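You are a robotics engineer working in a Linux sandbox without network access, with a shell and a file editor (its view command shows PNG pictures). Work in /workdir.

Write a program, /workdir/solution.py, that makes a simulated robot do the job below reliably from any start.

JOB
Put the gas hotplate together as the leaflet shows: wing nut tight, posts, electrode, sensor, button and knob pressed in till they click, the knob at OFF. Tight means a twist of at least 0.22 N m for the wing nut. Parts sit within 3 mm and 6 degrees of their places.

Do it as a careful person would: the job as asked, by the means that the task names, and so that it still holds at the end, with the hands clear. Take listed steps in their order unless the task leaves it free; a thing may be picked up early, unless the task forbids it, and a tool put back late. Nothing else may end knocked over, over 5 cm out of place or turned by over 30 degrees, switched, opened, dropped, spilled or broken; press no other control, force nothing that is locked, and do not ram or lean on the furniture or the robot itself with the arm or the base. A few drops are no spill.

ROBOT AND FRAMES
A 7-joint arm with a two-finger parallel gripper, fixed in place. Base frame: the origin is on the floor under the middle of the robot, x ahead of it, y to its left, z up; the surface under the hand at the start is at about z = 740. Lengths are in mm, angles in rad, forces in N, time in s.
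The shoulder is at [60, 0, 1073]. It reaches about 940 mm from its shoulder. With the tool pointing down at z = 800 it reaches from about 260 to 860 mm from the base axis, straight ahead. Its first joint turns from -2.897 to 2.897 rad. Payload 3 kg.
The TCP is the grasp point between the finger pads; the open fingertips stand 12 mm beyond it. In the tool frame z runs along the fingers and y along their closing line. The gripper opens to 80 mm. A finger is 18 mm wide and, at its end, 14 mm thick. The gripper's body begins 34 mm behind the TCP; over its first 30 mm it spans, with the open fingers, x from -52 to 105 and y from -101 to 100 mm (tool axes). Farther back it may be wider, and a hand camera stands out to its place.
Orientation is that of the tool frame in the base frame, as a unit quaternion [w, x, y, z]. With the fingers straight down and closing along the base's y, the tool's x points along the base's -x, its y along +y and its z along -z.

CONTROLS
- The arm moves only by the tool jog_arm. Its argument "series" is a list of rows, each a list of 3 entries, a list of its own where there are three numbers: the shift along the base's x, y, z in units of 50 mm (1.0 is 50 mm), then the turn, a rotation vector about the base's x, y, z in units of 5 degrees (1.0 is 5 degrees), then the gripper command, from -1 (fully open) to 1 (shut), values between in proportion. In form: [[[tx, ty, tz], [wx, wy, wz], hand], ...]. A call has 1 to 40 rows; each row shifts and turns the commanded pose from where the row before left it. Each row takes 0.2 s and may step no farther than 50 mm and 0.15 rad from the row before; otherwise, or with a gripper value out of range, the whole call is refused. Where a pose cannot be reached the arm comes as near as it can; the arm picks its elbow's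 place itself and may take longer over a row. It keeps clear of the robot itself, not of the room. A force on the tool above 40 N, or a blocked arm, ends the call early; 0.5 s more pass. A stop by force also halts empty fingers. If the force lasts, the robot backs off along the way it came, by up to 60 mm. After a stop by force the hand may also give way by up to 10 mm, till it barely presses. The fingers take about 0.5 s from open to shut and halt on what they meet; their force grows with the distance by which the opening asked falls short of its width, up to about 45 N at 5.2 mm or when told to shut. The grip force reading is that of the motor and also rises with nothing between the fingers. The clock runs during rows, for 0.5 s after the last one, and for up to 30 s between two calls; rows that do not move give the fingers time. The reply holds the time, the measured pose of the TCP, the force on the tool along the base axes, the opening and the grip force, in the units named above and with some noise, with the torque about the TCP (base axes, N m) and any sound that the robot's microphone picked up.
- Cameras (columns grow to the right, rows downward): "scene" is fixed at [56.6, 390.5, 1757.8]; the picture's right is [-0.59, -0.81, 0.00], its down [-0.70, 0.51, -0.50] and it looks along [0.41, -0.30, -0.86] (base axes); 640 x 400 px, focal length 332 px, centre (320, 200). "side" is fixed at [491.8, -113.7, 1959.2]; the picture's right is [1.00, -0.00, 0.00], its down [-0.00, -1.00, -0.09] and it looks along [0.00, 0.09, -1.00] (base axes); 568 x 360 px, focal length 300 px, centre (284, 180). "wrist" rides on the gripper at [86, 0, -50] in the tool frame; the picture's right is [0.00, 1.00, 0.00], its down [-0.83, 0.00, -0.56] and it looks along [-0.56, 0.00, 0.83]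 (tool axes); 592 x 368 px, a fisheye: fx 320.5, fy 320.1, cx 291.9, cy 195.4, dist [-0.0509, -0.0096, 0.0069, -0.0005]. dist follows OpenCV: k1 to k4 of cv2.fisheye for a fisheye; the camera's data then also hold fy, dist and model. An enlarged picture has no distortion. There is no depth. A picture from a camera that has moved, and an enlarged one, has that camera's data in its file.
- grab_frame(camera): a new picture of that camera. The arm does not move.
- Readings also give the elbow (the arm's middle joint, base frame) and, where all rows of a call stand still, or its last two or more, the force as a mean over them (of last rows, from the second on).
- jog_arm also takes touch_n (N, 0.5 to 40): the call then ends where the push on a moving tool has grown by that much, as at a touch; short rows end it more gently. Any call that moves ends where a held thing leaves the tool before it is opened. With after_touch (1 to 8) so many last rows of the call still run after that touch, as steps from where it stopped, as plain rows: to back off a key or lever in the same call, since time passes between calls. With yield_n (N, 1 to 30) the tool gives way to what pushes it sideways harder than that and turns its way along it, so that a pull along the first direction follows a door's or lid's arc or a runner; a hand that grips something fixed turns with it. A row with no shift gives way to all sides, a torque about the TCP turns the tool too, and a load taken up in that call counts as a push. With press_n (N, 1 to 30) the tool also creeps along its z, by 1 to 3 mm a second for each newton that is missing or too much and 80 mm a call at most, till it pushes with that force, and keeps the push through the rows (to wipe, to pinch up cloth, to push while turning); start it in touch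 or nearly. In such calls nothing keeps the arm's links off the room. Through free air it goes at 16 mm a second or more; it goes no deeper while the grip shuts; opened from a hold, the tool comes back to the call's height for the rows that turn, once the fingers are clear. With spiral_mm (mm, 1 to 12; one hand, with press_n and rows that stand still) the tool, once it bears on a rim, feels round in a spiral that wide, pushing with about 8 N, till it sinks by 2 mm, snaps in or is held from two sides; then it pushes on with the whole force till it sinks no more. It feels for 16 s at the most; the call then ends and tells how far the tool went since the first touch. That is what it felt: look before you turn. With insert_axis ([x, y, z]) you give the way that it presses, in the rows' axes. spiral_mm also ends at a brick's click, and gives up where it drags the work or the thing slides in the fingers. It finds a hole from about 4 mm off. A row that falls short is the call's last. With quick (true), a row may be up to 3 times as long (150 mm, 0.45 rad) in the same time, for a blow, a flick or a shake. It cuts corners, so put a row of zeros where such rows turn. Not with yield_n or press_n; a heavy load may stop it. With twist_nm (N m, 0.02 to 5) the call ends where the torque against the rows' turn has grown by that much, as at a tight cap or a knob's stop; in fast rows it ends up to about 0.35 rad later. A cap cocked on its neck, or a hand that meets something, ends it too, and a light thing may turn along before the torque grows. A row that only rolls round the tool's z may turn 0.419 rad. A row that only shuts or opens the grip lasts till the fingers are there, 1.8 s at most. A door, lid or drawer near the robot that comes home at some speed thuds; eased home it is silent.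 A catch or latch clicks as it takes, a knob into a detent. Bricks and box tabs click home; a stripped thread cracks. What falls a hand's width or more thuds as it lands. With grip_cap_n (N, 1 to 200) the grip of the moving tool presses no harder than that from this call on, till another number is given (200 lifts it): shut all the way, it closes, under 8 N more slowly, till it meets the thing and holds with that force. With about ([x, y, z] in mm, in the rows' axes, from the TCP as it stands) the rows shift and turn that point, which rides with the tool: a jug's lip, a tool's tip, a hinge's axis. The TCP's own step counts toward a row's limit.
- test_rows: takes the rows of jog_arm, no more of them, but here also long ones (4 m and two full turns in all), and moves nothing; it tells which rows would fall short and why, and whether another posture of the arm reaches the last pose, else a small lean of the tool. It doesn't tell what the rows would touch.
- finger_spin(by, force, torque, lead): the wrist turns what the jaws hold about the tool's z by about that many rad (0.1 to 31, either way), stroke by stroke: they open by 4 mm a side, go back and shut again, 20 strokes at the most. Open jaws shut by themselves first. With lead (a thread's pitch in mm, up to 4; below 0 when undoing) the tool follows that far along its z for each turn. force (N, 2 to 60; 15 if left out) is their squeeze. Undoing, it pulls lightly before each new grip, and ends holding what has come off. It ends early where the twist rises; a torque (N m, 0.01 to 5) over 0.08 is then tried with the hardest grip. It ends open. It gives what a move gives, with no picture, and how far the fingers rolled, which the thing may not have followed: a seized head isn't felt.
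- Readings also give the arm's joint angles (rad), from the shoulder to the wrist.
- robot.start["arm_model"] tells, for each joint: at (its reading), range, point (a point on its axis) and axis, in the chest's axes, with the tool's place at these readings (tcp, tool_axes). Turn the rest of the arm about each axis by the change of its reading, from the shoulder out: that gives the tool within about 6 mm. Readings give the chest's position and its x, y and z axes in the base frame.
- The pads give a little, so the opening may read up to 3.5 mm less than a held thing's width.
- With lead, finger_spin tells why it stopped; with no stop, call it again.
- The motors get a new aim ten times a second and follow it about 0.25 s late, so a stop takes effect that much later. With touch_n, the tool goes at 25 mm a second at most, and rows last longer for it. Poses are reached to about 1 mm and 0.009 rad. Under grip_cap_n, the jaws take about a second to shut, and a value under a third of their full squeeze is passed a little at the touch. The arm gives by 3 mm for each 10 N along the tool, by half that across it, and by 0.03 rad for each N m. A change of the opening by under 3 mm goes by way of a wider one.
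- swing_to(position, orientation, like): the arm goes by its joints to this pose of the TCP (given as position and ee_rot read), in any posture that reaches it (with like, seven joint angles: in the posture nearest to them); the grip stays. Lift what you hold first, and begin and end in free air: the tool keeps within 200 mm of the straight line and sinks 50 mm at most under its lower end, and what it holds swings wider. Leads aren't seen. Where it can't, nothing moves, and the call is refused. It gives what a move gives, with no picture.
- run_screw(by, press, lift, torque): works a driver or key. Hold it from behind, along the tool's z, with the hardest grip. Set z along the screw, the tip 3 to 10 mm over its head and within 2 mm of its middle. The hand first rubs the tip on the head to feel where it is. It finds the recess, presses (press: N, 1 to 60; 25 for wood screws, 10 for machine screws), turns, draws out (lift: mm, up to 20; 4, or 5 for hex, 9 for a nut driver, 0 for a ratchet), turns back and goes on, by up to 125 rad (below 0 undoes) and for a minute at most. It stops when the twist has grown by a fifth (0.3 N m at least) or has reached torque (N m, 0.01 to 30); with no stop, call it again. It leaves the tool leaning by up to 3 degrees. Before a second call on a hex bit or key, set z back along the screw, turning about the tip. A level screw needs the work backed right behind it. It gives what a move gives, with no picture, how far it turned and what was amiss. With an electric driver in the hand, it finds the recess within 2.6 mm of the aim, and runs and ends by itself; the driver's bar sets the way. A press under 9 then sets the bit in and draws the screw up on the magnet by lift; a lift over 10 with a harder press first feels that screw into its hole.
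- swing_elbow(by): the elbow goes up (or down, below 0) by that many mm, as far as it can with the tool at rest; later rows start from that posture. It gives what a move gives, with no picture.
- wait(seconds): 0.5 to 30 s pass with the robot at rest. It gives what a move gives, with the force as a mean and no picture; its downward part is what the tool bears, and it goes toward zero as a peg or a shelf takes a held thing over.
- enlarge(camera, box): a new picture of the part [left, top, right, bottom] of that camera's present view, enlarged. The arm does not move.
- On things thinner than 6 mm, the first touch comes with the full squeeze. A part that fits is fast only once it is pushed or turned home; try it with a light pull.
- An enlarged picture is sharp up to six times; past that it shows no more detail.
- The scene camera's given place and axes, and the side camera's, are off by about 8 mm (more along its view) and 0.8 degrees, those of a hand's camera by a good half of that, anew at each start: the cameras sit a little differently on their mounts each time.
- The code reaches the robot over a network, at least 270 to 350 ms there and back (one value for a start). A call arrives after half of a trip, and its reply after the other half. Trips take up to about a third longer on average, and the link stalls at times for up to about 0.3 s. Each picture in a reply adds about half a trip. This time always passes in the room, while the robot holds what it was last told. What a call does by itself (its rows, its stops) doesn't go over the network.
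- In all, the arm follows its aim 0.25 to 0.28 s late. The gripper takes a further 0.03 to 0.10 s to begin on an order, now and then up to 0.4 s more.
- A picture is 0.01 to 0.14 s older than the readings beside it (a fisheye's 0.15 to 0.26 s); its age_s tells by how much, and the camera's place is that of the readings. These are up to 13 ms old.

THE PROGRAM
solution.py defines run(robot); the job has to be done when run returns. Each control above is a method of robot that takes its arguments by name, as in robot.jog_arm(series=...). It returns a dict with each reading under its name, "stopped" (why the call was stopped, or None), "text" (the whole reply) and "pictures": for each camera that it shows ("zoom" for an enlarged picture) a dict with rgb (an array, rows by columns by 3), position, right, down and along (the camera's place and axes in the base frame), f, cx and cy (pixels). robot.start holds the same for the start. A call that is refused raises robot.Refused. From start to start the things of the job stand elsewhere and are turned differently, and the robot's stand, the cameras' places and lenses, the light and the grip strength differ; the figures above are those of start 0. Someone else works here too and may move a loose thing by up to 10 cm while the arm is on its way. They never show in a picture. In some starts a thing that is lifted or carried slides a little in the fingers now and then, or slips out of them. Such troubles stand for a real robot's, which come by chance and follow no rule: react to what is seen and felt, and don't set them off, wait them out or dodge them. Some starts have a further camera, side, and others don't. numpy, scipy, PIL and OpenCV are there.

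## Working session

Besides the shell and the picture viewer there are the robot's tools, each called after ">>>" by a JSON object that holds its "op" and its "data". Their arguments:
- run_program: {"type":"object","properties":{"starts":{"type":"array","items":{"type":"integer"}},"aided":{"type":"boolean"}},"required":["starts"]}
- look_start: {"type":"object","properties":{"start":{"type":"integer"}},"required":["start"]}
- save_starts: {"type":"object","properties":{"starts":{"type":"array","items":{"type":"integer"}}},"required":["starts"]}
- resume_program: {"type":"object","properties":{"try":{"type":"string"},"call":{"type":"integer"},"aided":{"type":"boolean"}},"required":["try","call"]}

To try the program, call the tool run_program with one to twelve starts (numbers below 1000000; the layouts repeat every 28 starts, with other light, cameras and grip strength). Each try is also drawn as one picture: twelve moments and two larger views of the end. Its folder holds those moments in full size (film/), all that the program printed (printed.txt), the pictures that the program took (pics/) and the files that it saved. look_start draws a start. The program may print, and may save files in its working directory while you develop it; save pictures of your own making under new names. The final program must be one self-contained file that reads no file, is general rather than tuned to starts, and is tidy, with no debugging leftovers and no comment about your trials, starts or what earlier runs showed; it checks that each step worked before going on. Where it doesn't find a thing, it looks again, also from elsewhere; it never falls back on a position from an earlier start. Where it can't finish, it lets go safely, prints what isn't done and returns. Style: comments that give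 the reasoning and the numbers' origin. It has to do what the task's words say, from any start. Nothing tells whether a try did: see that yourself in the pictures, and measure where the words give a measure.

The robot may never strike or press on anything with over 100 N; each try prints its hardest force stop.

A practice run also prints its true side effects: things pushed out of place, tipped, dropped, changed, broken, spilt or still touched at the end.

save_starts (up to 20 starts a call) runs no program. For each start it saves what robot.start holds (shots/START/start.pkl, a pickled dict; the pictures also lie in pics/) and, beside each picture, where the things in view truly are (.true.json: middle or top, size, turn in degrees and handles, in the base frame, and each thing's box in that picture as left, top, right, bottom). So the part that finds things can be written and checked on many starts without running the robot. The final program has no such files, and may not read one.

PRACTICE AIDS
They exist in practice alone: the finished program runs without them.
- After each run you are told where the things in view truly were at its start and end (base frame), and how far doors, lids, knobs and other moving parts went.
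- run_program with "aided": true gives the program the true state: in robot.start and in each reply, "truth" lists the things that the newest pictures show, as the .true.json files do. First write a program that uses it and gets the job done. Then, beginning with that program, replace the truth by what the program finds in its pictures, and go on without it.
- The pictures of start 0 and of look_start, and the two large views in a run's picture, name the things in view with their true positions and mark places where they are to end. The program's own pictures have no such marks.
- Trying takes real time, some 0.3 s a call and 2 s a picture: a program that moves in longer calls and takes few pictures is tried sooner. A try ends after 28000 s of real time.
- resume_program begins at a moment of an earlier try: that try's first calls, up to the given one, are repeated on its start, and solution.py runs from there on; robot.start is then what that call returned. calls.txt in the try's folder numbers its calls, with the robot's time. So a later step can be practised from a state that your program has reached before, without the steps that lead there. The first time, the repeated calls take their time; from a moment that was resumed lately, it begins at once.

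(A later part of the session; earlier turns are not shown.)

```bash
cd /workdir; cat dev/src/60_parts.py dev/src/70_scene.py
```

```text
# ---------------------------------------------------------------- the parts
# A part's frame lies on the table under its middle, as the part stands at the start.

class Kind:
    """What a part that stands upright looks like, and the room that it takes."""

    def __init__(self, name, solid, shape, tint, marks, outline=None, details=None, guess_turns=(0,)):
        self.name = name
        self.solid = solid  # points on its surface
        self.shape = shape  # a level outline to search for
        self.tint = tint
        self.marks = marks  # tint, points with more of it, points with less, least contrast, turns to try
        self.outline = outline or (lambda eye: shape)
        self.details = details  # an outline and its tint, which fix the turn exactly
        self.guess_turns = guess_turns
        self.radius = length(solid[:, :2]).max()
        self.middle = np.array([0, 0, shape[0, 2]])

    def guesses(self, view, centre, reach, heading):
        cell = 2.0 if self.radius < 60 else 4.0
        return spot(view, self.shape, self.tint, heading + np.array(self.guess_turns), centre, reach, cell)

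    def refine(self, views, guess):
        """The pose near a guess, and a score that is over 0.3 or so if this part is there."""
        pose, support = fit(views, self.outline, guess, tint=self.tint)
        tint, more, less, least, turns = self.marks
        poses = np.array([pose @ turn(Z, yaw) for yaw in turns])
        contrasts = mean_shade(views, carry(poses, more), tint) - mean_shade(views, carry(poses, less), tint)
        contrasts = np.nan_to_num(contrasts)
        pose = poses[contrasts.argmax()]
        if self.details:
            pose, _ = fit(views, lambda eye: self.details[0], pose, (0.3, 0.3, 0.01, 0.01, 0.01, 5),
                          (1.5, 1, 0.7), self.details[1])
        return pose, support * np.clip(contrasts.max() / least, 0, 1) ** 2


def mean_shade(views, points, tint):
    """The mean tint of each set of points over all views that show them (nan: none does)."""
    shown = [view.colours(points) for view in views]
    count = sum(seen.sum(-1) for _, seen in shown)
    return sum((hues @ tint * seen).sum(-1) for hues, seen in shown) / np.where(count > 0, count, np.nan)


def ring(radius, z, count=12):
    return circle(0, 0, z, radius, count)[:, :3]


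def around(outline, count):
    return np.vstack([placed(turn(Z, 360 / count * k), outline) for k in range(count)])


def block_silhouette(half_length, half_width, height):
    """A block on the table: the foot of each side that faces the eye, the top of the others."""
    def outline(eye):
        top, foot = (rectangle(-half_length, half_length, -half_width, half_width, z, 14) for z in (height, 0))
        facing = np.cross(top[:, 3:], eye - top[:, :3])[:, 2] < 0
        return np.where(facing[:, None], foot, top)
    return outline


HUB_HOLES = around(circle(21, 0, 27.5, 5, 8), 6)
HUB = Kind("hub", column(29.5, 0, 28), circle(0, 0, 27.5, 29, 40), GREY,
           (-BRIGHT, around(circle(21, 0, 27.5, 2, 4), 6)[:, :3], ring(21, 27.5, 6), 0.25, range(0, 60, 3)),
           details=(np.vstack([HUB_HOLES, polygon([(*polar(11.5, 30 + 60 * k), 27.5) for k in range(6)], 4)]), None))
COVER = Kind("cover", column(29, 0, 11), circle(0, 0, 10.3, 28.6, 40), GREY,
             (DARK, ring(18, 11), ring(42, 0), 0.25, [0]), details=(circle(0, 0, 10.6, 5.3, 12), None))
NUT_OUTLINE = around(np.vstack([circle(0, 0, 8, 9, 8, 30, 150), segment((11, -2, 15), (18, -2, 15), 4),
                                segment((18, 2, 15), (11, 2, 15), 4)]), 2)
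NUT = Kind("wing nut", np.vstack([column(9, 0, 10), shell((-20, -2, 5), (20, 2, 19), 1.4)]),
           circle(0, 0, 8, 9.5, 24), BRASS,
           (BRASS, around(segment((12, 0, 15), (18, 0, 15), 4), 2)[:, :3], ring(17, 5), 0.2, range(0, 180, 3)),
           details=(np.vstack([NUT_OUTLINE, circle(0, 0, 10, 4.2, 12)]), None))
BUTTON = Kind("button", column(9, 0, 16), circle(0, 0, 10, 10, 24), RED,
              (RED, ring(4, 16), ring(22, 0), 0.35, [0]), lambda eye: silhouette(eye, 9, 0, 15.5))
KNOB = Kind("knob", np.vstack([column(17.5, 0, 5), column(15, 0, 22)]), circle(0, 0, 18, 16, 30), DARK,
            (BRIGHT, segment((4, 0, 22), (12, 0, 22), 5)[:, :3], ring(8, 22), 0.4, range(0, 360, 2)),
            lambda eye: np.vstack([silhouette(eye, 15.3, 6, 21, False), silhouette(eye, 17.4, 0.5, 4)[-8:]]),
            (rectangle(1.5, 13.5, -1.2, 1.2, 22.2, 6), BRIGHT))
# Pegs stand 12 or 14 mm deep in their rack, whose top is 22 mm above the table.
POST = Kind("post", column(8, 10, 86), circle(0, 0, 85, 6, 20), GREY,
            (GREY, ring(2.5, 86, 6), ring(20, 22), 0.2, [0]), lambda eye: silhouette(eye, 7.6, 60, 83, False),
            (circle(0, 0, 86, 5, 16), None))
ELECTRODE = Kind("electrode", np.vstack([column(6.3, 8, 54), column(1.5, 54, 63)]),
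                 circle(0, 0, 45, 6.5, 20), STEEL, (STEEL, ring(3.5, 48, 6), ring(20, 22), 0.4, [0]),
                 lambda eye: silhouette(eye, 6.3, 22, 51))
SENSOR = Kind("sensor", np.vstack([column(5.7, 8, 50), column(2, 50, 64)]),
              circle(0, 0, 40, 6, 20), RED, (RED, ring(4, 40, 6), ring(20, 22), 0.15, [0]),
              lambda eye: silhouette(eye, 5.7, 22, 45))
PEGS = (POST, ELECTRODE, SENSOR)
RACK_PLACES = ((SENSOR, -90), (ELECTRODE, -45), (POST, 0), (POST, 45), (POST, 90))
RACK = Kind("rack", shell((-116, -25, 21), (116, 25, 22), 1.4), rectangle(-116, 116, -26, 26, 17, 30), WARM,
            (GREY, np.array([(-45, 0, 45), (0, 0, 85), (45, 0, 85), (90, 0, 85)]),
             np.array([(-90, 0, 38), (-110, 0, 22), (-70, 0, 22)]), 0.35, (0, 180)),
            block_silhouette(115, 25, 22), guess_turns=range(0, 180, 4))
RAILS = [((-133, y - 5, 21), (133, y + 5, 22)) for y in (-40.4, 18)]
TRAY = Kind("tray", np.vstack([shell(*box, 1.4) for box in RAILS + [((-137, -60, 7), (137, 60, 8))]]),
            rectangle(-137, 137, -60, 60, 7, 30), WARM,
            (BRIGHT, np.vstack([shell((-120, y, 22), (120, y, 22), 10) for y in (-40.4, 18)]),
             np.vstack([shell((-120, y, 8), (120, y, 8), 10) for y in (-50, -30, 8, 28)]), 0.08, (0, 180)),
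            block_silhouette(136.5, 59.5, 8), guess_turns=range(0, 180, 4))
PLATE_TOP = 14.0
HANDLES = around(rectangle(151.5, 207.5, -12.4, 12.4, 20, 6), 2)
PLATE = Kind("plate", np.vstack([column(140.5, 13, PLATE_TOP)] + [
                 shell((x - 34, -12, 23), (x + 34, 12, 24), 1.4) for x in (-174, 174)]),
             circle(0, 0, 10, 140.2, 120), DARK,
             (WARM, around(segment((160, 0, 24), (200, 0, 24)), 2)[:, :3], ring(180, 0, 24), 0.15, range(180)),
             details=(HANDLES, WARM))
# The leaflet leans back from its foot: an A3 sheet, 0.56 mm back for each mm up.
SHEET = np.array([(0, 214, 0), (0, -214, 0), (146, -214, 260), (146, 214, 260)], float)
LEAFLET = Kind("leaflet", shell((0, -216, 0), (298, 216, 0), 1.4) @ [[0.49, 0, 0.87], [0, 1, 0], [0, 0, 1]],
               np.vstack([segment((30, 214, 2), (0, 214, 2), 20), segment((0, 214, 2), (0, -214, 2), 80),
                          segment((0, -214, 2), (30, -214, 2), 20)]), GREY,
               (BRIGHT, shell((5, -200, 9), (5, 200, 9), 20), shell((-20, -200, 0), (-20, 200, 0), 20), 0.3, [0]),
               lambda eye: polygon(SHEET * [0.6, 1, 0.6], 24)[np.r_[:48, 72:96]], guess_turns=range(-40, 41, 2))


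class Arm:
    """A burner arm. Its frame is at the bar's middle: x runs away from the spigot, z to the ports."""
    name = "burner arm"
    HALF = np.array([49.0, 7.0, 6.0])
    SPIGOT = move(-42.5, 0, -6) @ turn(X, 180)
    spigot = carry(SPIGOT, column(4, 0, 11))
    solid = np.vstack([shell(-HALF, HALF, 1.4), spigot])
    radius, middle = 50.0, np.zeros(3)
    PORTS = np.vstack([circle(x, y, 5.7, 0.95, 4) for x in np.linspace(-26, 42, 12) for y in (-2.25, 2.25)])

    @staticmethod
    def uppermost(pose):
        """The roll about x (0, 90, 180 or 270) that takes z to the face that looks up."""
        return round(np.degrees(np.arctan2(-pose[2, 1], pose[2, 2])) / 90) % 4 * 90

    @staticmethod
    def half_height(roll):
        return 7.0 if roll % 180 else 6.0

    def levelled(self, pose):
        """The pose rolled till its uppermost face is level across, as level fingers will hold it."""
        top = pose @ turn(X, self.uppermost(pose))
        return pose @ turn(X, -np.degrees(np.arctan2(top[2, 1], top[2, 2])))

    def fit_face(self, views, pose, slack, sigmas=(8, 6, 4, 2.5, 1.5, 1, 0.7)):
        """The sides mirror the table, so only the top stands out; its sheen ends 2.3 mm down the edges."""
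        roll = self.uppermost(pose)
        high = self.half_height(roll)
        face = placed(turn(X, roll), rectangle(-48.5, 48.5, high - 12.9, 12.9 - high, high - 2.3, 12))
        return fit(views, lambda eye: face, pose, slack, sigmas, STEEL)

    def fit_ports(self, views, pose):
        return fit(views, lambda eye: self.PORTS, pose, (2, 2, 3, 5, 3, 2), (3, 2, 1.5, 1, 0.7, 0.7), -BRIGHT)

    def guesses(self, view, centre, reach, heading):
        """An arm's top may be 12 to 34 mm above the table: the guesses slide along the line of sight."""
        shape = rectangle(-48, 48, -6, 6, 18, 40)[np.r_[:40, 40:80:2, 80:120, 120:160:2]]
        found = []
        for score, pose in spot(view, shape, STEEL, heading + np.arange(0, 180, 5), centre, reach):
            top = carry(pose, (0, 0, 18))
            sight = (view.pose[:3, 3] - top) / (view.pose[2, 3] - top[2])
            found += [(score, upright(*(top + sight * (z - 18) - 4 * Z), yaw_of(pose))) for z in (12, 29)]
        return found

    def refine(self, views, guess):
        """Fits the top face, then tells by the ports or the spigot which way round the arm lies."""
        pose, support = self.fit_face(views, guess, (9, 9, 9, 0.01, 12, 12))
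        roll = self.uppermost(pose)
        top = self.levelled(pose) @ turn(X, roll) @ move(z=self.half_height(roll))
        inside, outside = (carry(top, [(x, side * y, -2) for x in range(-40, 41, 10) for side in (-1, 1)])
                           for y in (3, 14))
        contrast = mean_shade(views, inside, STEEL) - mean_shade(views, outside, STEEL)
        support *= np.clip(np.nan_to_num(contrast) / 0.07, 0, 1)
        ends = [top, top @ turn(Z, 180)]
        pose, ports = max((self.fit_ports(views, end @ move(z=-6)) for end in ends), key=lambda f: f[1])
        if ports > 0.45:
            return self.levelled(pose), support
        ways = [end @ move(z=-self.half_height(roll)) @ turn(X, -roll) for end in ends for roll in (90, 180, 270)]
        ways += [way @ move(-9) for way in ways[1::3]]  # a spigot on top may have passed for the bar's end
        pose = max(ways, key=lambda way: self.brass(views, way))
        return self.fit_face(views, pose, (3, 1, 1, 0.01, 1, 1), (3, 2, 1, 0.7))[0], support

    def brass(self, views, pose):
        """How clearly brass shows where the spigot should."""
        spots = carry(self.SPIGOT, np.vstack([ring(1.5, z, 3) for z in (3, 6, 9)]))
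        signs = []
        for view in views:
            shown = spots[~behind_box(carry(inverse(pose), view.pose[:3, 3]), spots, -self.HALF, self.HALF)]
            if len(shown):
                here, beside = (mean_shade([view], carry(pose, shown + shift), BRASS) for shift in (0, 14 * X))
                signs.append(np.nan_to_num(here - beside))
        return np.mean(signs or [0])


ARM = Arm()


# ---------------------------------------------------------------- where everything is

class Part:
    def __init__(self, kind, pose):
        self.kind, self.pose = kind, pose
        self.fitted = False  # it is in its place on the hotplate
        self.flat = False  # an arm that is known to lie level
        self.doubted = False

    @property
    def centre(self):
        return carry(self.pose, self.kind.middle)


LOOSE = ((LEAFLET, 1), (PLATE, 1), (RACK, 1), (TRAY, 1), (HUB, 1), (COVER, 1), (KNOB, 1), (BUTTON, 1), (NUT, 1),
         (ARM, 6))
FOUND = 0.3  # parts score 0.4 to 0.9 where they are, other things less than 0.2


class Scene:
    """Finds the things on the table and keeps track of them."""

    def __init__(self, hand, eye):
        self.hand, self.eye = hand, eye
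        self.drum = self.table = self.table_half = None
        self.parts = []
        self.room = HeightMap()

    def all(self, kind):
        return [part for part in self.parts if part.kind is kind]

    def one(self, kind):
        """The next loose part of a kind; the table is searched again if none is known."""
        for _ in range(3):
            loose = [part for part in self.all(kind) if not part.fitted]
            if loose:
                return loose[0]
            self.survey()
        raise Trouble(f"no {kind.name} is to be seen")

    def map(self, but=None, floor=TABLE):
        world = HeightMap()
        np.maximum(self.room.heights, floor, out=world.heights)
        world.add(carry(self.drum, DRUM_SOLID))
        for part in self.parts:
            if part is not but:
                world.add(carry(part.pose, part.kind.solid))
        return world

    def from_above(self, target):
        """Sides to look from: straight above, else ever more from the robot's side."""
        home = np.degrees(np.arctan2(-target[1], -target[0]))
        return [(home, 0), (home, 12), (home + 60, 20), (home - 60, 20), (home, 25), (home + 180, 15), (home, 40)]

    def wide_view(self, world, x, y, height):
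        target = carry(self.drum, (x, y, 0))
        self.eye.aim(world, target + 100 * Z, height - 100, self.from_above(target),
                     yaw_of(self.drum) + np.array([0, -20, 20, -45, 45]))
        return self.eye.picture()

    def find_drum(self):
        """Finds the drum from high up, then the table's edges and the leaflet, the only tall thing."""
        unknown = HeightMap()
        unknown.heights[:] = TABLE + 260
        for x, y in ((560, 0), (480, -350), (480, 350), (650, 0)):
            self.eye.aim(unknown, (x, y, TABLE + 300), 340, [(180, 0), (180, 15)], [0])
            self.drum = spot_drum(self.eye.picture())
            if self.drum is not None:
                break
        else:
            raise Trouble("the drum is not to be seen")
        views = []
        for y in (350, -150):
            target = carry(self.drum, (70, y, 330))
            self.eye.aim(unknown, target, 300, self.from_above(target), [yaw_of(self.drum)])
            views.append(self.eye.picture())
        self.find_table(views)
        self.parts += self.search(LEAFLET, views, 1, reach=500)

    def find_table(self, views):
        """The wood round the drum. Past its far and left edges are walls, past the right one a bench."""
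        x, y = np.meshgrid(np.arange(-600, 700, 6.0), np.arange(-900, 1100, 6.0))
        shown = [view.colours(carry(self.drum, np.stack([x, y, 0 * x], -1))) for view in views]
        coolness = np.min([np.where(seen, hues @ GREY, 9) for hues, seen in shown], 0)
        near = (np.hypot(x, y) > 180) & (np.hypot(x, y) < 280)
        wood = ndimage.binary_opening(coolness < np.median(coolness[near]) + 0.11, iterations=3)
        labels = ndimage.label(wood)[0]
        wood = np.isin(labels, labels[near & wood])
        centre, size, yaw = cv2.minAreaRect(np.float32(np.stack([x[wood], y[wood]], 1)))
        self.table = self.drum @ upright(*centre, 0, wrapped(yaw, 90))
        self.table_half = np.array(size if abs(wrapped(yaw, 180)) < 45 else size[::-1]) / 2
        x, y, _ = np.moveaxis(carry(inverse(self.table), self.room.places()), -1, 0)
        self.room.heights[y < -self.table_half[1] - 170] = TABLE + 150
        self.room.heights[(x > self.table_half[0] + 10) | (y > self.table_half[1] + 10)] = TABLE + 2000

    def calibrate(self):
        """Five views of the drum from all round tell both its place and how the camera sits."""
        world, centre, views = self.map(floor=TABLE + 90), carry(self.drum, (-35, 0, 45)), []
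        for yaw, tilt, distance in ((-90, 25, 260), (0, 0, 330), (0, 35, 250), (90, 25, 260), (160, 0, 250)):
            yaw += yaw_of(self.drum)
            self.eye.aim(world, centre + 50 * Z * (tilt == 0), distance - 50 * (tilt == 0), [(yaw + 180, tilt)],
                         yaw + np.array([0, -25, 25]), blind=True)
            views.append(self.eye.picture(centre, 190))
        self.drum, support, self.eye.mount = fit(views, drum_outline, self.drum, (20, 20, 0.3, 0.01, 0.01, 5),
                                                 (12, 9, 6, 4, 2.5, 1.5, 1, 1, 0.7), mount=self.eye.mount)
        if support < 0.5:
            raise Trouble("the drum could not be measured")

    def screen(self, view, kind):
        """Blanks the tall things, which hide parts and have patterns that could pass for them."""
        for solid in DRUM_HULLS:
            view.hide(carry(self.drum, solid))
        for part in self.parts:
            if (part.kind is LEAFLET and kind is not LEAFLET) or (part.kind in PEGS and kind is ARM):
                view.hide(carry(part.pose, part.kind.solid[::37]))

    def clashes(self, part, others):
        """Is it off the table, or just another thing seen once more?"""
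        if (np.abs(carry(inverse(self.table), part.centre)[:2]) > self.table_half - 8).any():
            return True
        for other in others:
            x, y, _ = carry(inverse(other.pose), part.centre)
            if other.kind is ARM and part.kind is ARM:
                offset = carry(turn(Z, -yaw_of(other.pose)), part.centre - other.centre)
                if abs(offset[0]) < 60 and abs(offset[1]) < 9 and abs(other.pose[:3, 0] @ part.pose[:3, 0]) > 0.9:
                    return True
            elif other.kind is not ARM and other.kind.radius < 40 and np.hypot(x, y) < other.kind.radius + 4:
                return True
        return False

    def search(self, kind, views, wanted, centre=None, reach=270, but=None):
        """The parts of a kind that show best in these views, leaving out those already known."""
        known, found, guesses = [part for part in self.parts if part is not but], [], []
        for view in views:
            self.screen(view, kind)
            guesses += kind.guesses(view, view.pose[:3, 3] if centre is None else centre, reach, yaw_of(self.drum))
        guesses = [Part(kind, guess) for _, guess in sorted(guesses, key=lambda g: -g[0])]
        for part in [guess for guess in guesses if not self.clashes(guess, known)][:14 * wanted]:
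            if any(score > 0.45 and length(part.centre - other.centre) < 20 for score, other in found):
                continue
            seeing = [view for view in views if view.colours(part.centre[None])[1][0]]
            seeing.sort(key=lambda view: length(view.pose[:2, 3] - part.centre[:2]))
            if seeing:
                part.pose, score = kind.refine(seeing[:3], guess)
                found.append((score, part))
        kept = []
        for score, part in sorted(found, key=lambda f: -f[0]):
            if score > FOUND and len(kept) < wanted and not self.clashes(part, known + kept):
                kept.append(part)
        return kept

    def survey(self):
        """Looks over the whole table, in two rows of five views, for all that is still loose."""
        world, views = self.map(floor=TABLE + 90), []
        rows = np.linspace(110 - self.table_half[1], self.table_half[1] - 240, 5)
        jitter = np.random.uniform(-25, 25, 2) * (len(self.parts) > 1)  # a second survey sees it from elsewhere
        for x, y in [(-230, y) for y in rows] + [(70, y) for y in rows[::-1]]:
            try:
                place = carry(inverse(self.drum) @ self.table, (x + jitter[0], y + jitter[1], 0))
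                views.append(self.wide_view(world, *place[:2], 360))
            except Trouble:
                continue
        self.take_stock(views)

    def take_stock(self, views):
        self.parts = [part for part in self.parts if part.fitted or part.kind is LEAFLET]
        for kind, count in LOOSE:
            if len(self.all(kind)) < count:
                self.parts += self.search(kind, views, count - len(self.all(kind)))
            for rack in self.all(RACK) if kind is RACK else []:
                for peg, x in RACK_PLACES:
                    guess = rack.pose @ move(x)
                    views.sort(key=lambda view: length(view.pose[:2, 3] - guess[:2, 3]))
                    if peg.refine(views[:2], guess)[1] > 0.1:
                        self.parts.append(Part(peg, guess))

    def close_views(self, part):
        """A view from above; for an arm, whose height is not known, one from each side."""
        world, centre, kind = self.map(but=part), part.centre, part.kind
        if kind is not ARM:
            self.eye.aim(world, centre, 170 + 1.1 * kind.radius, self.from_above(centre))
            return [self.eye.picture(centre, kind.radius + 35)]
        views, yaw = [], yaw_of(part.pose)
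        sides = [[(yaw + side + off, tilt) for off, tilt in ((0, 20), (45, 25), (-45, 25), (0, 6))]
                 + self.from_above(centre)[::-1] for side in (90, -90)]
        for choices in sides:
            taken = self.eye.aim(world, centre, 210, choices)
            sides[1][:] = [side for side in sides[1] if length(np.subtract(polar(side[1], side[0]),
                                                                           polar(taken[1], taken[0]))) > 18]
            views.append(self.eye.picture(centre, 80))
        return views

    def locate(self, kind, choose=None):
        """Measures a loose part from close by. If it has been moved, looks round it, then everywhere."""
        for attempt in range(5):
            part = self.one(kind) if choose is None else choose()
            views = self.close_views(part)
            found = self.search(kind, views, 1, part.centre, kind.radius + 25, but=part)
            if found and length(found[0].centre - part.centre) < 25:
                part.pose = found[0].pose
                if kind is ARM:
                    self.lay_flat(part, views)
                return part
            if not found and attempt % 2 == 0:
                x, y, _ = carry(inverse(self.drum), part.centre)
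                found = self.search(kind, [self.wide_view(self.map(), x, y, 330)], 1, part.centre,
                                    kind.radius + 130, but=part)
            if found:
                part.pose = found[0].pose
            else:
                self.survey()
        raise Trouble(f"the {kind.name} cannot be made out")

    def still_there(self, part):
        """A last look from just above the grip, since someone may have moved the part meanwhile."""
        if part.doubted:  # it was measured again after such a look, and had not moved
            part.doubted = False
            return True
        view = self.eye.picture(part.centre, part.kind.radius + 25)
        if part.kind is not ARM:
            pose, support = fit([view], part.kind.outline, part.pose, tint=part.kind.tint)
        elif abs(part.pose[2, 0]) < 0.9:
            pose, support = ARM.fit_face([view], part.pose, (3, 1, 1, 0.01, 1, 1))
        else:
            return True
        part.doubted = support < 0.2 or length(carry(pose, part.kind.middle) - part.centre) > 3
        return not part.doubted

    def check_drum(self):
        """Looks down into the drum, follows it if it has shifted, and returns that view."""
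        centre = carry(self.drum, (-25, 0, 60))
        self.eye.aim(self.map(), centre + 40 * Z, 250, self.from_above(centre))
        view = self.eye.picture(centre, 175)
        drum, support = fit([view], drum_outline, self.drum, sigmas=(9, *FINE))
        shift, spin = difference(drum, self.drum)
        if support > 0.4 and (length(shift) > 1.2 or length(spin) > 0.6):
            for part in self.parts:
                if part.fitted:
                    part.pose = drum @ inverse(self.drum) @ part.pose
            self.drum = drum
        return view

    def lay_flat(self, part, views):
        """An arm on its side or back, with only level ground under it, lies flat on that."""
        roll, world = ARM.uppermost(part.pose), self.map(but=part)
        ground = world.under(carry(part.pose, ARM.solid[::7]))
        level = np.median(ground) + ARM.half_height(roll)
        part.flat = roll != 0 and np.ptp(ground) < 2 and abs(part.pose[2, 3] - level) < 5 and abs(part.pose[2, 0]) < 0.1
        if part.flat:
            guess = upright(*part.pose[:2, 3], level, yaw_of(part.pose)) @ turn(X, -roll)
            slack = (3, 3, 0.01, 0.01, 0.01, 3) if roll == 180 else (3, 0.01, 3, 0.01, 3, 0.01)
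            part.pose = ARM.fit_face(views, guess, slack)[0]
```

```bash
cd /workdir; cat dev/src/80_moves.py dev/src/85_steps.py dev/src/90_run.py; cat dev/off.py; cat /tmp/t.py
```

```text
# ---------------------------------------------------------------- picking up and putting down

Transfer = namedtuple("Transfer", "cost grip start target end")  # start and end are postures


def tip_depth(lean):
    """How far the lowest corner of a leaning finger lies below the TCP."""
    return 12 * np.cos(np.radians(lean)) + 9 * abs(np.sin(np.radians(lean)))


def grips_from_above(height, yaws=range(0, 360, 15), leans=(0,)):
    """Tool poses in a part's frame, each with a cost; a lean gains reach but is second best."""
    return [(move(z=height + tip_depth(lean) - 12) @ pointing_down(yaw, lean), abs(lean) / 6)
            for lean in leans for yaw in yaws]


def any_way_round(pose, step=15):
    return np.array([pose @ turn(Z, yaw) for yaw in range(0, 360, step)])


class Mover:
    """Carries parts from where they lie to where they are wanted."""

    def __init__(self, hand, eye, scene):
        self.hand, self.eye, self.scene = hand, eye, scene
        self.held = self.grip = self.origin = None

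    def obstacles(self, part):
        """The map without the part itself; only an arm's spigot can be in the hand's way."""
        world = self.scene.map(but=part)
        if part.kind is ARM and part is not self.held:
            world.add(carry(part.pose, ARM.spigot))
        return world

    def plan(self, part, grips, width, targets, surcharge=0.0):
        """The easiest pair of a grip and a target, or None if the hand has no room for any."""
        hand, best = self.hand, None
        grips, extra = (np.array(column) for column in zip(*grips))
        starts, costs = hand.rate(self.obstacles(part), part.pose @ grips, min(width + 9, 80))
        costs += extra + 0.2 * length(starts - hand.q)
        world = self.scene.map(but=part)
        for k in np.argsort(costs)[:80]:
            if not costs[k] + 0.7 < (best.cost if best else np.inf):
                break
            ends, total = hand.rate(world, targets @ grips[k], min(width + 9, 80))
            total += costs[k] + surcharge + 0.15 * length(ends - starts[k])
            j = total.argmin()
            if total[j] < (best.cost if best else np.inf):
                best = Transfer(total[j], grips[k], starts[k], targets[j], ends[j])
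        return best

    @staticmethod
    def room_to_open(world, pose, width):
        """The widest of a few openings that crowds the fingers no more than the narrowest."""
        openings = np.minimum(width + np.array([26, 18, 13, 9]), 80)
        return openings[np.argmin([world.crowding(pose[None], opening)[0] for opening in openings])]

    def hover(self, world, pose, q, height):
        above = move(z=height) @ pose
        self.hand.travel(world, above, self.hand.kin.solve(above[None], q[None], 10, 0)[0][0])

    def grasp(self, part, grip, q, width):
        """Comes down on a part and shuts the fingers; the width read shows whether it is between them."""
        hand, pose = self.hand, part.pose @ grip
        hand.set_opening(self.room_to_open(self.obstacles(part), pose, width))
        self.hover(self.scene.map(), pose, q, 55)
        if not self.scene.still_there(part):
            raise Trouble(f"the {part.kind.name} has been moved")
        if not hand.go(pose, step=6, touch_n=5):
            raise Trouble(f"the fingers met something at the {part.kind.name}")
        opening = hand.opening
        hand.set_opening(0)
        if abs(hand.width - width) > 2:
            hand.set_opening(opening)
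            raise Trouble(f"the fingers missed the {part.kind.name}")
        # Shutting centres the part between the pads and squares it to them; the rest of the offset stays.
        shift, spin = difference(inverse(grip) @ inverse(part.pose) @ hand.pose, np.eye(4))
        self.grip = grip @ move(shift[0], 0, shift[2]) @ turn(Y, spin[1])
        self.held, self.origin = part, (pose, q)
        hand.load, hand.held_width = carry(inverse(self.grip), part.kind.solid[::23]), hand.width
        self.scene.parts.remove(part)

    def fetch(self, part, transfer, width, height):
        """Picks a part up and holds it this high over its target; returns the tool's pose at the target."""
        if transfer is None:
            raise Trouble(f"the hand has no room to take the {part.kind.name}")
        self.grasp(part, transfer.grip, transfer.start, width)
        self.hand.reach(move(z=25) @ self.hand.aim, step=5)
        goal = transfer.target @ self.grip
        self.hover(self.scene.map(), goal, transfer.end, height)
        return goal

    def lower(self, goal, force, beyond=3, step=2):
        """Goes down till the force has grown by that much; returns how far above goal that was."""
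        self.hand.go(move(z=-beyond) @ goal, step=step, touch_n=force)
        return self.hand.pose[2, 3] - goal[2, 3]

    def feel_for_hole(self, goal, force):
        """Lets the robot search in a spiral with what bears on a rim; returns the height left."""
        self.hand.go(self.hand.aim, settle=6, press_n=force, spiral_mm=5, insert_axis=[0, 0, -1])
        return self.hand.pose[2, 3] - goal[2, 3]

    def let_go(self, pose, width, fitted=False):
        """Opens, rises clear and notes that the part now lies at this pose."""
        part, hand = self.held, self.hand
        part.pose, part.fitted, self.held = pose, fitted, None
        hand.release(self.room_to_open(self.scene.map(), hand.pose, width))
        self.scene.parts.append(part)
        hand.rise(55, step=12)

    def recover(self):
        """After trouble: puts back what is held, and brings the hand clear."""
        hand = self.hand
        if self.held is not None and hand.load is not None:
            pose, q = self.origin
            hand.rise(25, step=8)
            self.hover(self.scene.map(), pose, q, 25)
            self.lower(pose, 3, step=4)
            self.let_go(pose @ inverse(self.grip), hand.width)
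        else:
            self.held = None
            hand.release(max(hand.opening, min(hand.width + 10, 80)))
            hand.rise(50, step=12)


# ---------------------------------------------------------------- the leaflet's steps

# How each pressed part is held: the TCP's height on it and the width read. Then how far it is raised
# from its place at the start to its seat, and how far above that it first meets its socket or stem.
Fit = namedtuple("Fit", "height width raised entry leans")
PEG_LEANS = (0, 10, -10, 20, -20, 30, -30)
PRESSED = {ELECTRODE: Fit(46, 12.0, 19.8, 15, PEG_LEANS), SENSOR: Fit(43, 10.8, 19.8, 15, PEG_LEANS),
           POST: Fit(75, 15.6, 14.0, 13, PEG_LEANS), BUTTON: Fit(14, 17.8, 60.3, 13, (0, 15, -15)),
           KNOB: Fit(15, 34.0, 60.2, 13, (0, 15, -15))}
ARM_WIDTHS = {0: 12.8, 90: 12.0, 180: 12.8, 270: 12.0}  # as read between the pads, by the face that is up


def arm_grips(roll, leans, places):
    """Grips from the side of one face, leaning along the bar; the fingertips stop short of the far face."""
    return [(turn(X, roll) @ move(place, 0, tip_depth(lean) - ARM.half_height(roll) + short)
             @ pointing_down(yaw, lean), abs(lean) / 30 + abs(place) / 40 + (short - 2) / 2)
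            for short in (2, 5) for place in places for yaw in (0, 180) for lean in leans]


class Assembly:
    def __init__(self, robot):
        self.hand = Hand(robot)
        self.eye = Eye(self.hand)
        self.scene = Scene(self.hand, self.eye)
        self.mover = Mover(self.hand, self.eye, self.scene)

    def look_round(self):
        self.scene.find_drum()
        self.scene.calibrate()
        self.scene.survey()

    def fit_hub(self):
        """The hub's hexagon has its corners between the holes; the holes must face the saddles."""
        mover, hub = self.mover, self.scene.locate(HUB)
        # The palm would meet the stud, so the hub is held by its top and drops the last 3 mm.
        targets = any_way_round(self.scene.drum @ upright(0, 0, 22 + 3, 30), 60)
        transfer = mover.plan(hub, grips_from_above(31), 58.3, move(z=4) @ targets)
        goal = move(z=-4) @ mover.fetch(hub, transfer, 58.3, 66)
        for yaw in (0, 2.5, -2.5):
            if mover.lower(move(z=0.5) @ goal @ turn(Z, yaw), 4, beyond=0, step=3) < 3:
                return mover.let_go(move(z=-7) @ transfer.target, 58.3, fitted=True)
            self.hand.rise(4, step=4)
        raise Trouble("the hub does not go onto the hexagon")

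    def free_seats(self):
        seats = [self.scene.drum @ turn(Z, bearing) @ move(63.5, 0, 56.5) for bearing in ARM_BEARINGS]
        taken = [arm.centre for arm in self.scene.all(ARM) if arm.fitted]
        return np.array([seat for seat in seats if all(length(seat[:3, 3] - centre) > 20 for centre in taken)])

    def next_arm(self):
        """One that is on the plate, which has to be free for the others; else the nearest."""
        self.scene.one(ARM)
        plate = self.scene.one(PLATE).centre
        return min((arm for arm in self.scene.all(ARM) if not arm.fitted),
                   key=lambda arm: (length(arm.centre - plate) > 190, length(arm.centre[:2])))

    def fit_arm(self):
        """Brings one arm to a seat, by way of the plate where it has to be turned over.

        Level fingers cannot roll a bar that lies on the table. So it is taken with the hand leaning
        along it, stood on its end on the plate, and taken again from the side of its ports.
        """
        arm = self.scene.locate(ARM, self.next_arm)
        for _ in range(4):
            roll = ARM.uppermost(arm.pose)
            if abs(arm.pose[2, 0]) > 0.9:
                roll, grips = 0, self.standing_grips(arm.pose)
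            else:
                places = range(-22 if roll else -33, 34, 11)
                grips = arm_grips(roll, (0, 12, -12, 24, -24, 35, -35, 45, -45), places)
            width = ARM_WIDTHS[roll]
            transfer = None
            if roll == 0:
                transfer = self.mover.plan(arm, grips, width, self.free_seats())
                if transfer:
                    return self.seat_arm(arm, transfer, width)
            elif arm.flat:
                transfer = self.mover.plan(arm, grips, width, *self.stands(arm))
            if transfer is None:
                transfer = self.mover.plan(arm, grips, width, self.beds(roll))
            goal = self.mover.fetch(arm, transfer, width, 12)
            gap = self.mover.lower(goal, 1.5, beyond=5, step=1.5)
            self.mover.let_go(transfer.target, width + 14)
            if abs(gap) > 4:
                raise Trouble("the arm met the plate at the wrong height")
            arm.flat = True
        raise Trouble("the arm cannot be brought to its seat")

    def beds(self, roll):
        """An arm lying on the plate; ports up, it rests on its spigot and its far end."""
        rest = move(z=11.5) @ turn(Y, 6.6) if roll == 0 else move(z=ARM.half_height(roll)) @ turn(X, -roll)
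        plate = self.scene.one(PLATE).pose
        return any_way_round(plate @ move(z=PLATE_TOP), 20) @ rest

    @staticmethod
    def standing_grips(pose):
        """Grips on the upper half of a standing arm, from the side of its ports and a little above."""
        up = np.sign(pose[2, 0])
        grips = arm_grips(0, (-15, 15, -25, 25, -40, 40), (16 * up,))
        return [(grip, cost) for grip, cost in grips[:len(grips) // 2] if (pose @ grip)[2, 2] < 0]

    def stands(self, arm):
        """An arm on either end on the plate, each with the cost of taking it from there to a seat."""
        world, plate = self.scene.map(but=arm), self.scene.one(PLATE)
        spot = upright(*plate.pose[:2, 3], TABLE + PLATE_TOP + 49, yaw_of(self.scene.drum)) @ move(-40)
        stands, costs = [], []
        for end in (90, -90):
            poses = any_way_round(spot) @ turn(Y, end)
            best = np.inf
            for grip, cost in self.standing_grips(poses[0]):
                # With no seat for this grip, the arm can still be laid down and taken once more.
                onward = min(self.hand.rate(world, self.free_seats() @ grip, 22)[1].min(), 4)
                best = np.minimum(best, self.hand.rate(world, poses @ grip, 22)[1] + cost + onward)
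            stands += list(poses[np.isfinite(best)])
            costs += list(best[np.isfinite(best)])
        if not stands:
            raise Trouble("there is no room to stand an arm on the plate")
        return np.array(stands), np.array(costs)

    def seat_arm(self, arm, transfer, width):
        mover = self.mover
        goal = mover.fetch(arm, transfer, width, 18)
        gap = mover.lower(goal, 3)
        if gap > 3:
            raise Trouble("the spigot does not go into the hub")
        mover.let_go(transfer.target, width, fitted=True)
        pose, support = ARM.fit_ports([self.scene.check_drum()], arm.pose)
        shift, spin = difference(pose, arm.pose)
        if support < 0.4 or length(shift) > 2.5 or length(spin) > 5:
            arm.fitted = False
            raise Trouble("the arm does not lie in its seat")

    def fit_cover(self):
        mover, cover = self.mover, self.scene.locate(COVER)
        transfer = mover.plan(cover, grips_from_above(15), 57.3, any_way_round(self.scene.drum @ move(z=62.5)))
        goal = mover.fetch(cover, transfer, 57.3, 30)
        gap = mover.lower(goal, 3)
        if gap > 15:
            gap = mover.feel_for_hole(goal, 4)
        if gap > 3:
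            raise Trouble("the cover does not go down on the arms")
        mover.let_go(transfer.target, 57.3, fitted=True)

    def fit_nut(self):
        """The nut is held by its body, set on the stud and spun down until it turns too hard."""
        mover, hand, nut = self.mover, self.hand, self.scene.locate(NUT)
        targets = any_way_round(self.scene.drum @ move(z=73.5))
        # The strokes are half turns, so the wrist must start well within its range.
        middle = (hand.kin.low[6] + hand.kin.high[6]) / 2
        transfer = mover.plan(nut, grips_from_above(14, (0, 180)), 16.6, targets)
        goal = mover.fetch(nut, transfer, 16.6, 22)
        gap = mover.lower(goal, 2.5, beyond=-9, step=1.5)
        if not 10 < gap < 16:
            raise Trouble("the wing nut does not meet the stud")
        hand.load = None
        for _ in range(8):
            reply = hand.note(hand.robot.finger_spin(by=25, force=20, torque=0.35, lead=1.25))
            hand.aim, hand.opening = hand.pose, hand.width
            if "too hard" in reply["text"]:
                break
        gap = hand.pose[2, 3] - goal[2, 3]
        mover.let_go(transfer.target, 30, fitted=True)
        if "too hard" not in reply["text"] or abs(gap) > 3:
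            raise Trouble("the wing nut is not tight on the cover")

    def press_in(self, kind, place):
        """Presses a part into its socket or onto its stem, a little harder each time, till it clicks."""
        mover, hand, how = self.mover, self.hand, PRESSED[kind]
        part = self.scene.locate(kind)
        seat = self.scene.drum @ move(*place, how.raised)
        # The knob's pointer runs along its x, and OFF is printed on the side away from the drum.
        targets = (seat @ turn(Z, 180))[None] if kind is KNOB else any_way_round(seat)
        transfer = mover.plan(part, grips_from_above(how.height, leans=how.leans), how.width, targets)
        goal = mover.fetch(part, transfer, how.width, how.entry + 6)
        hand.snapped = False
        for force in (5, 8, 12, 17, 23):
            gap = mover.lower(goal, force, beyond=2 + force / 3, step=1.5)
            if gap > how.entry - 4 and not hand.snapped:
                mover.feel_for_hole(goal, force)
                goal = move(*(hand.pose - goal)[:2, 3]) @ goal
            if hand.snapped:
                break
        else:
            raise Trouble(f"the {kind.name} does not click")
        mover.let_go(transfer.target, how.width, fitted=True)
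        self.scene.check_drum()


def run(robot):
    job = Assembly(robot)
    steps = [("survey", job.look_round), ("hub", job.fit_hub)]
    steps += [(f"burner arm {count}", job.fit_arm) for count in range(1, 7)]
    steps += [("cover", job.fit_cover), ("wing nut", job.fit_nut)]
    pressed = [(ELECTRODE, WHITE_SOCKET), (SENSOR, COPPER_SOCKET), *((POST, socket) for socket in POST_SOCKETS),
               (BUTTON, SPARK_STEM), (KNOB, VALVE_SHAFT)]
    steps += [(kind.name, partial(job.press_in, kind, place)) for kind, place in pressed]
    for index, (name, step) in enumerate(steps):
        for _ in range(4):
            try:
                step()
                print(f"{name}: done")
                break
            except Trouble as trouble:
                print(f"{name}: {trouble}")
                job.mover.recover()
        else:
            print("Not done:", ", ".join(name for name, _ in steps[index:]))
            return
import glob,pickle,time,types,sys
from PIL import Image
exec(''.join(open(f).read() for f in sorted(glob.glob('/workdir/dev/src/*.py'))))
np.set_printoptions(precision=1,suppress=True,linewidth=200)
LOGS={int(f.split('start')[1].split('/')[0]):f for f in glob.glob('/workdir/runs/0[12][09]_start*/log.pkl')}
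def mkview(d,mount): return View(d['picture'],mount,types.SimpleNamespace(pose=d['pose'],width=d['width']))
def load(n):
    L=pickle.load(open(LOGS[n],'rb'))
    for k in L:
        if isinstance(L[k],list) and k!='truth': L[k]=[mkview(d,L['mount']) for d in L[k]]
    return L
def mont(ims,nc,out='/tmp/a.png',scale=1):
    ims=[np.clip(i,0,255).astype(np.uint8) for i in ims]
    if scale!=1: ims=[cv2.resize(i,None,fx=scale,fy=scale,interpolation=cv2.INTER_AREA) for i in ims]
    h=max(i.shape[0] for i in ims); w=max(i.shape[1] for i in ims)
    W=np.zeros((h*((len(ims)+nc-1)//nc),w*nc,3),np.uint8)
    for k,i in enumerate(ims):
        if i.ndim==2: i=np.dstack([i]*3)
        W[k//nc*h:k//nc*h+i.shape[0],k%nc*w:k%nc*w+i.shape[1]]=i
    Image.fromarray(W).save(out)
def draw(v,outline,pose,im=None,col=(255,0,255)):
    im=v.rgb.copy() if im is None else im
    for u in v.project(carry(pose,outline(carry(inverse(pose),v.pose[:3,3]))[:,:3])):
        if np.abs(u).max()<5000: cv2.circle(im,(int(round(u[0]*16)),int(round(u[1]*16))),14,col,-1,cv2.LINE_AA,4)
    return im
def fit_shape(inst,make,par,slack=FLAT,sigmas=(4,3,2,1.5,1,1,.7,.7),free=None,tint=None):
    """inst: list of [views,pose]; make(par)->outline"""
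    par=dict(par); keys=free or list(par)
    for sg in sigmas:
        H=np.eye(len(keys))*.3; g=np.zeros(len(keys)); sup=[]
        for it in inst:
            it[1],s=fit(it[0],make(par),it[1],slack,(sg,sg),tint); sup.append(s)
            for v in it[0]:
                e=carry(inverse(it[1]),v.pose[:3,3]); m=make(par)(e); P=carry(it[1],m[:,:3])
                px,n,off,w,seen=v.edges(P,m[:,3:]@it[1][:3,:3].T,np.ceil(2.5*sg+1),tint); J=[]
                for k in keys:
                    m2=make({**par,k:par[k]+.01})(e)
                    J.append(((v.project(carry(it[1],m2[:,:3]))[seen]-px)*n).sum(1)*100 if len(m2)==len(m) else 0*n[:,0])
                J=np.array(J).T; near=w*np.exp(-.5*(off/sg)**2); M=near.sum(1); t=(near*off).sum(1)/(M+1e-9); W=M/(M+.15)
                H+=(J.T*W)@J; g+=(J.T*W)@t
        for k,d in zip(keys,np.linalg.solve(H,g)): par[k]+=d
    print({k:round(float(x),2) for k,x in par.items()},np.round(sup,2).tolist()); return par
def close(L,name): return [(k,L[k],[t for t in L['truth'] if tuple(t['centre'])==k[2]][0]) for k in L if isinstance(k,tuple) and name in k[1]]

def tpose(t,z=None): return upright(*t['centre'][:2],TABLE if z is None else z,t['yaw'])
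def ortho(views,frame,xs,ys,cell,z):
    x,y=np.meshgrid(np.arange(*xs,cell),np.arange(*ys,cell)); acc=0;ws=0
    for v in views:
        px=v.project(carry(frame,np.stack([x,y,0*x+z],-1))); c=v.sample(v.rgb,px).astype(float); s=v.sample(v.open,px)>0; e=carry(inverse(frame),v.pose[:3,3])
        w=s*np.exp(-np.hypot(x-e[0],y-e[1])/15); acc=acc+c*w[...,None]; ws=ws+w
    return (acc/(ws[...,None]+1e-30))[::-1]
exec(open('/workdir/dev/off.py').read())
SC=pickle.load(open('/tmp/sc.pkl','rb')); K={k.name:k for k,_ in LOOSE+tuple((p,1) for p in PEGS)}
def tag(T): 
    return '%.1f'%T.cost+'(l%d)'%round(np.degrees(np.arcsin(min(1,abs(T.grip[0,2]))))) if T else 'NONE'
for n in sorted(SC):
    st=pickle.load(open(f'/workdir/shots/{n}/start.pkl','rb')); J=Assembly(types.SimpleNamespace(start=st)); S=J.scene; d=SC[n]; L=load(n)
    S.drum,S.table,S.table_half=d['drum'],d['table'],d['half']; S.room.heights=d['room']; S.parts=[Part(K[k],p) for k,p in d['parts']]
    if not S.all(LEAFLET): S.parts.append(Part(LEAFLET,S.drum@move(205,275)))
    S.all(HUB)[0].pose=S.drum@move(z=22); print(n,end=': '); t0=time.time()
    for arm in S.all(ARM):
        k,vs,t=min(close(L,'arm'),key=lambda c:length(np.array(c[2]['centre'])-arm.centre),default=None)
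        if length(np.array(t['centre'])-arm.centre)<20 and len(vs)==2:
            f=S.search(ARM,vs,1,arm.centre,75,but=arm); arm.pose=f[0].pose; S.lay_flat(arm,vs)
        else: arm.flat=arm.pose[2,3]<752
    for arm in S.all(ARM):
        roll=ARM.uppermost(arm.pose); g=arm_grips(roll,(0,12,-12,24,-24,35,-35,45,-45),range(-22 if roll else -33,34,11)); w=ARM_WIDTHS[roll]
        T=J.mover.plan(arm,g,w,J.free_seats()) if roll==0 else J.mover.plan(arm,g,w,*J.stands(arm)) if arm.flat else None
        print(carry(inverse(S.drum),arm.centre)[:2].round().astype(int),'r%d'%roll,tag(T),'' if T else 'bed '+tag(J.mover.plan(arm,g,w,J.beds(roll))),end=' | ')
    print('\n   ',end='')
    for b in J.free_seats(): S.parts.append(Part(ARM,b))
    for kind,place,i in ((ELECTRODE,WHITE_SOCKET,0),(SENSOR,COPPER_SOCKET,0),*((POST,s,i) for i,s in enumerate(POST_SOCKETS)),(BUTTON,SPARK_STEM,0),(KNOB,VALVE_SHAFT,0)):
        p=S.all(kind)[i]; how=PRESSED[kind]; seat=S.drum@move(*place,how.raised)
        T=J.mover.plan(p,grips_from_above(how.height,leans=how.leans),how.width,(seat@turn(Z,180))[None] if kind is KNOB else any_way_round(seat)); p.pose=seat
        print(kind.name[:4],'%.1f(l%d)'%(T.cost,tilt_of(T.grip@turn(X,180))) if T else 'NONE',end=' ')
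    print('t%.0f'%(time.time()-t0))
```

```bash
cd /workdir; cat dev/last.sh dev/pics.sh; ls runs; ls /tmp/*.pkl
```

```text
d=$(ls -d /workdir/runs/* | tail -1); sed -e "s/'stops so far[^']*'//" -e "s/mean force/mf/" $d/printed.txt | cut -c1-${1:-200}
#!/bin/bash
# montage of the last run's own pictures: pics.sh ncols scale [first count]
d=$(ls -d /workdir/runs/* | tail -1); F=($(ls $d/pics/*.png | grep -v '/000_')); echo $d ${#F[@]}
python3 - $1 $2 ${F[@]:${3:-0}:${4:-100}} <<'PY'
import sys
from PIL import Image
nc=int(sys.argv[1]); s=float(sys.argv[2]); ims=[Image.open(f).convert('RGB') for f in sys.argv[3:]]
ims=[i.resize((int(i.width*s),int(i.height*s)),Image.LANCZOS) for i in ims]
w=max(i.width for i in ims); h=max(i.height for i in ims)
W=Image.new('RGB',(w*nc,h*((len(ims)+nc-1)//nc)))
for k,i in enumerate(ims): W.paste(i,((k%nc)*w,(k//nc)*h))
W.save('/tmp/a.png')
PY
002_start0
003_start0
004_start0
005_start0
006_start0
007_start0
008_start0
009_start0
010_start0
011_start0
012_start0
013_start0
014_start0
015_start0
016_start0
017_start0
018_start0
019_start3
020_start0
020_start1
020_start10
020_start2
020_start5
020_start7
020_start9
021_start0
022_start0
/tmp/sc.pkl
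```

```bash
cd /workdir; sed -i 's/kind.refine(seeing\[:3\], guess)/kind.refine(seeing[:3], part.pose)/' dev/src/70_scene.py; time python3 /tmp/t.py
```

```text
0: [-225 -185] r270 3.2(l0)  | [ -33 -199] r0 0.6(l0)  | [  11 -414] r270 11.6(l0)  | [-266  -39] r270 9.1(l45)  | [ 116 -213] r180 NONE bed 3.0(l12) | [ 170 -278] r180 6.3(l24)  | 
   elec 2.9(l0) sens 0.5(l0) post 2.5(l0) post 2.2(l10) post 2.4(l10) butt 4.0(l0) knob 2.9(l0) t26
1: [ 174 -188] r270 7.7(l24)  | [  91 -246] r0 0.4(l0)  | [  47 -245] r0 0.3(l0)  | [ -41 -267] r0 0.4(l0)  | [-123 -208] r0 1.4(l0)  | [ 181 -357] r270 7.4(l0)  | 
   elec 2.1(l0) sens 0.4(l0) post 2.2(l10) post 2.1(l10) post 2.1(l10) butt 5.7(l14) knob 3.5(l14) t22
2: [-203 -311] r270 6.9(l24)  | [ -52 -267] r0 1.9(l0)  | [ 170 -248] r90 12.2(l24)  | [ 105 -259] r180 NONE bed 0.6(l0) | [-211 -179] r270 3.4(l12)  | [ -68 -184] r0 NONE bed NONE | 
   elec 2.7(l0) sens 0.4(l0) post 2.1(l10) post 2.3(l10) post 2.4(l10) butt 4.4(l14) knob 2.5(l0) t24
3: [175  39] r270 NONE bed NONE | [ -93 -425] r270 5.1(l45)  | [ 169 -215] r270 2.4(l12)  | [-207 -310] r270 2.5(l0)  | [-225 -198] r270 4.0(l24)  | [  34 -210] r0 0.5(l0)  | 
   elec 2.4(l0) sens 0.5(l0) post 2.5(l0) post 2.4(l10) post 2.7(l0) butt 6.4(l14) knob 3.1(l15) t32
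5: [ -83 -217] r180 NONE bed 1.2(l0) | [ 158 -280] r270 NONE bed NONE | [ -38 -231] r0 0.5(l0)  | [ 151 -203] r270 NONE bed 3.7(l24) | [-202 -253] r180 2.8(l12)  | [  13 -202] r180 NONE bed 1.0(l12) | 
   elec 3.3(l10) sens 0.5(l0) post 2.1(l10) post 2.5(l10) post 3.1(l10) butt 5.9(l14) knob 0.8(l0) t21
7: [-217 -202] r270 3.3(l0)  | [  22 -270] r0 2.7(l12)  | [ 167 -110] r270 NONE bed NONE | [-182 -376] r270 3.3(l12)  | [  85 -152] r270 NONE bed NONE | [-107 -270] r270 NONE bed NONE | 
   elec 2.2(l0) sens 0.5(l0) post 2.2(l10) post 4.2(l19) post 7.1(l29) butt 12.8(l14) knob 0.9(l0) t23
9: [-104 -234] r270 NONE bed NONE | [  80 -425] r270 NONE bed NONE | [-252    2] r270 NONE bed NONE | [  57 -189] r0 NONE bed NONE | [ 161 -279] r270 NONE bed NONE | [-232 -283] r270 3.3(l12)  | 
   elec 2.1(l0) sens 0.5(l0) post 2.2(l10) post 2.4(l10) post 3.3(l10) butt 0.5(l0) knob 0.7(l0) t24
10: [  33 -408] r270 NONE bed NONE | [ -90 -249] r0 0.5(l0)  | [ -96 -266] r270 NONE bed NONE | [ 148 -282] r180 9.9(l0)  | [ 124 -181] r90 NONE bed 5.9(l12) | [-102 -134] r180 NONE bed NONE | 
   elec 3.4(l10) sens 0.6(l0) post 2.2(l10) post 2.4(l10) post 2.5(l10) butt NONE knob 2.7(l0) t16
real	3m12.766s
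user	3m46.583s
sys	0m1.670s
```

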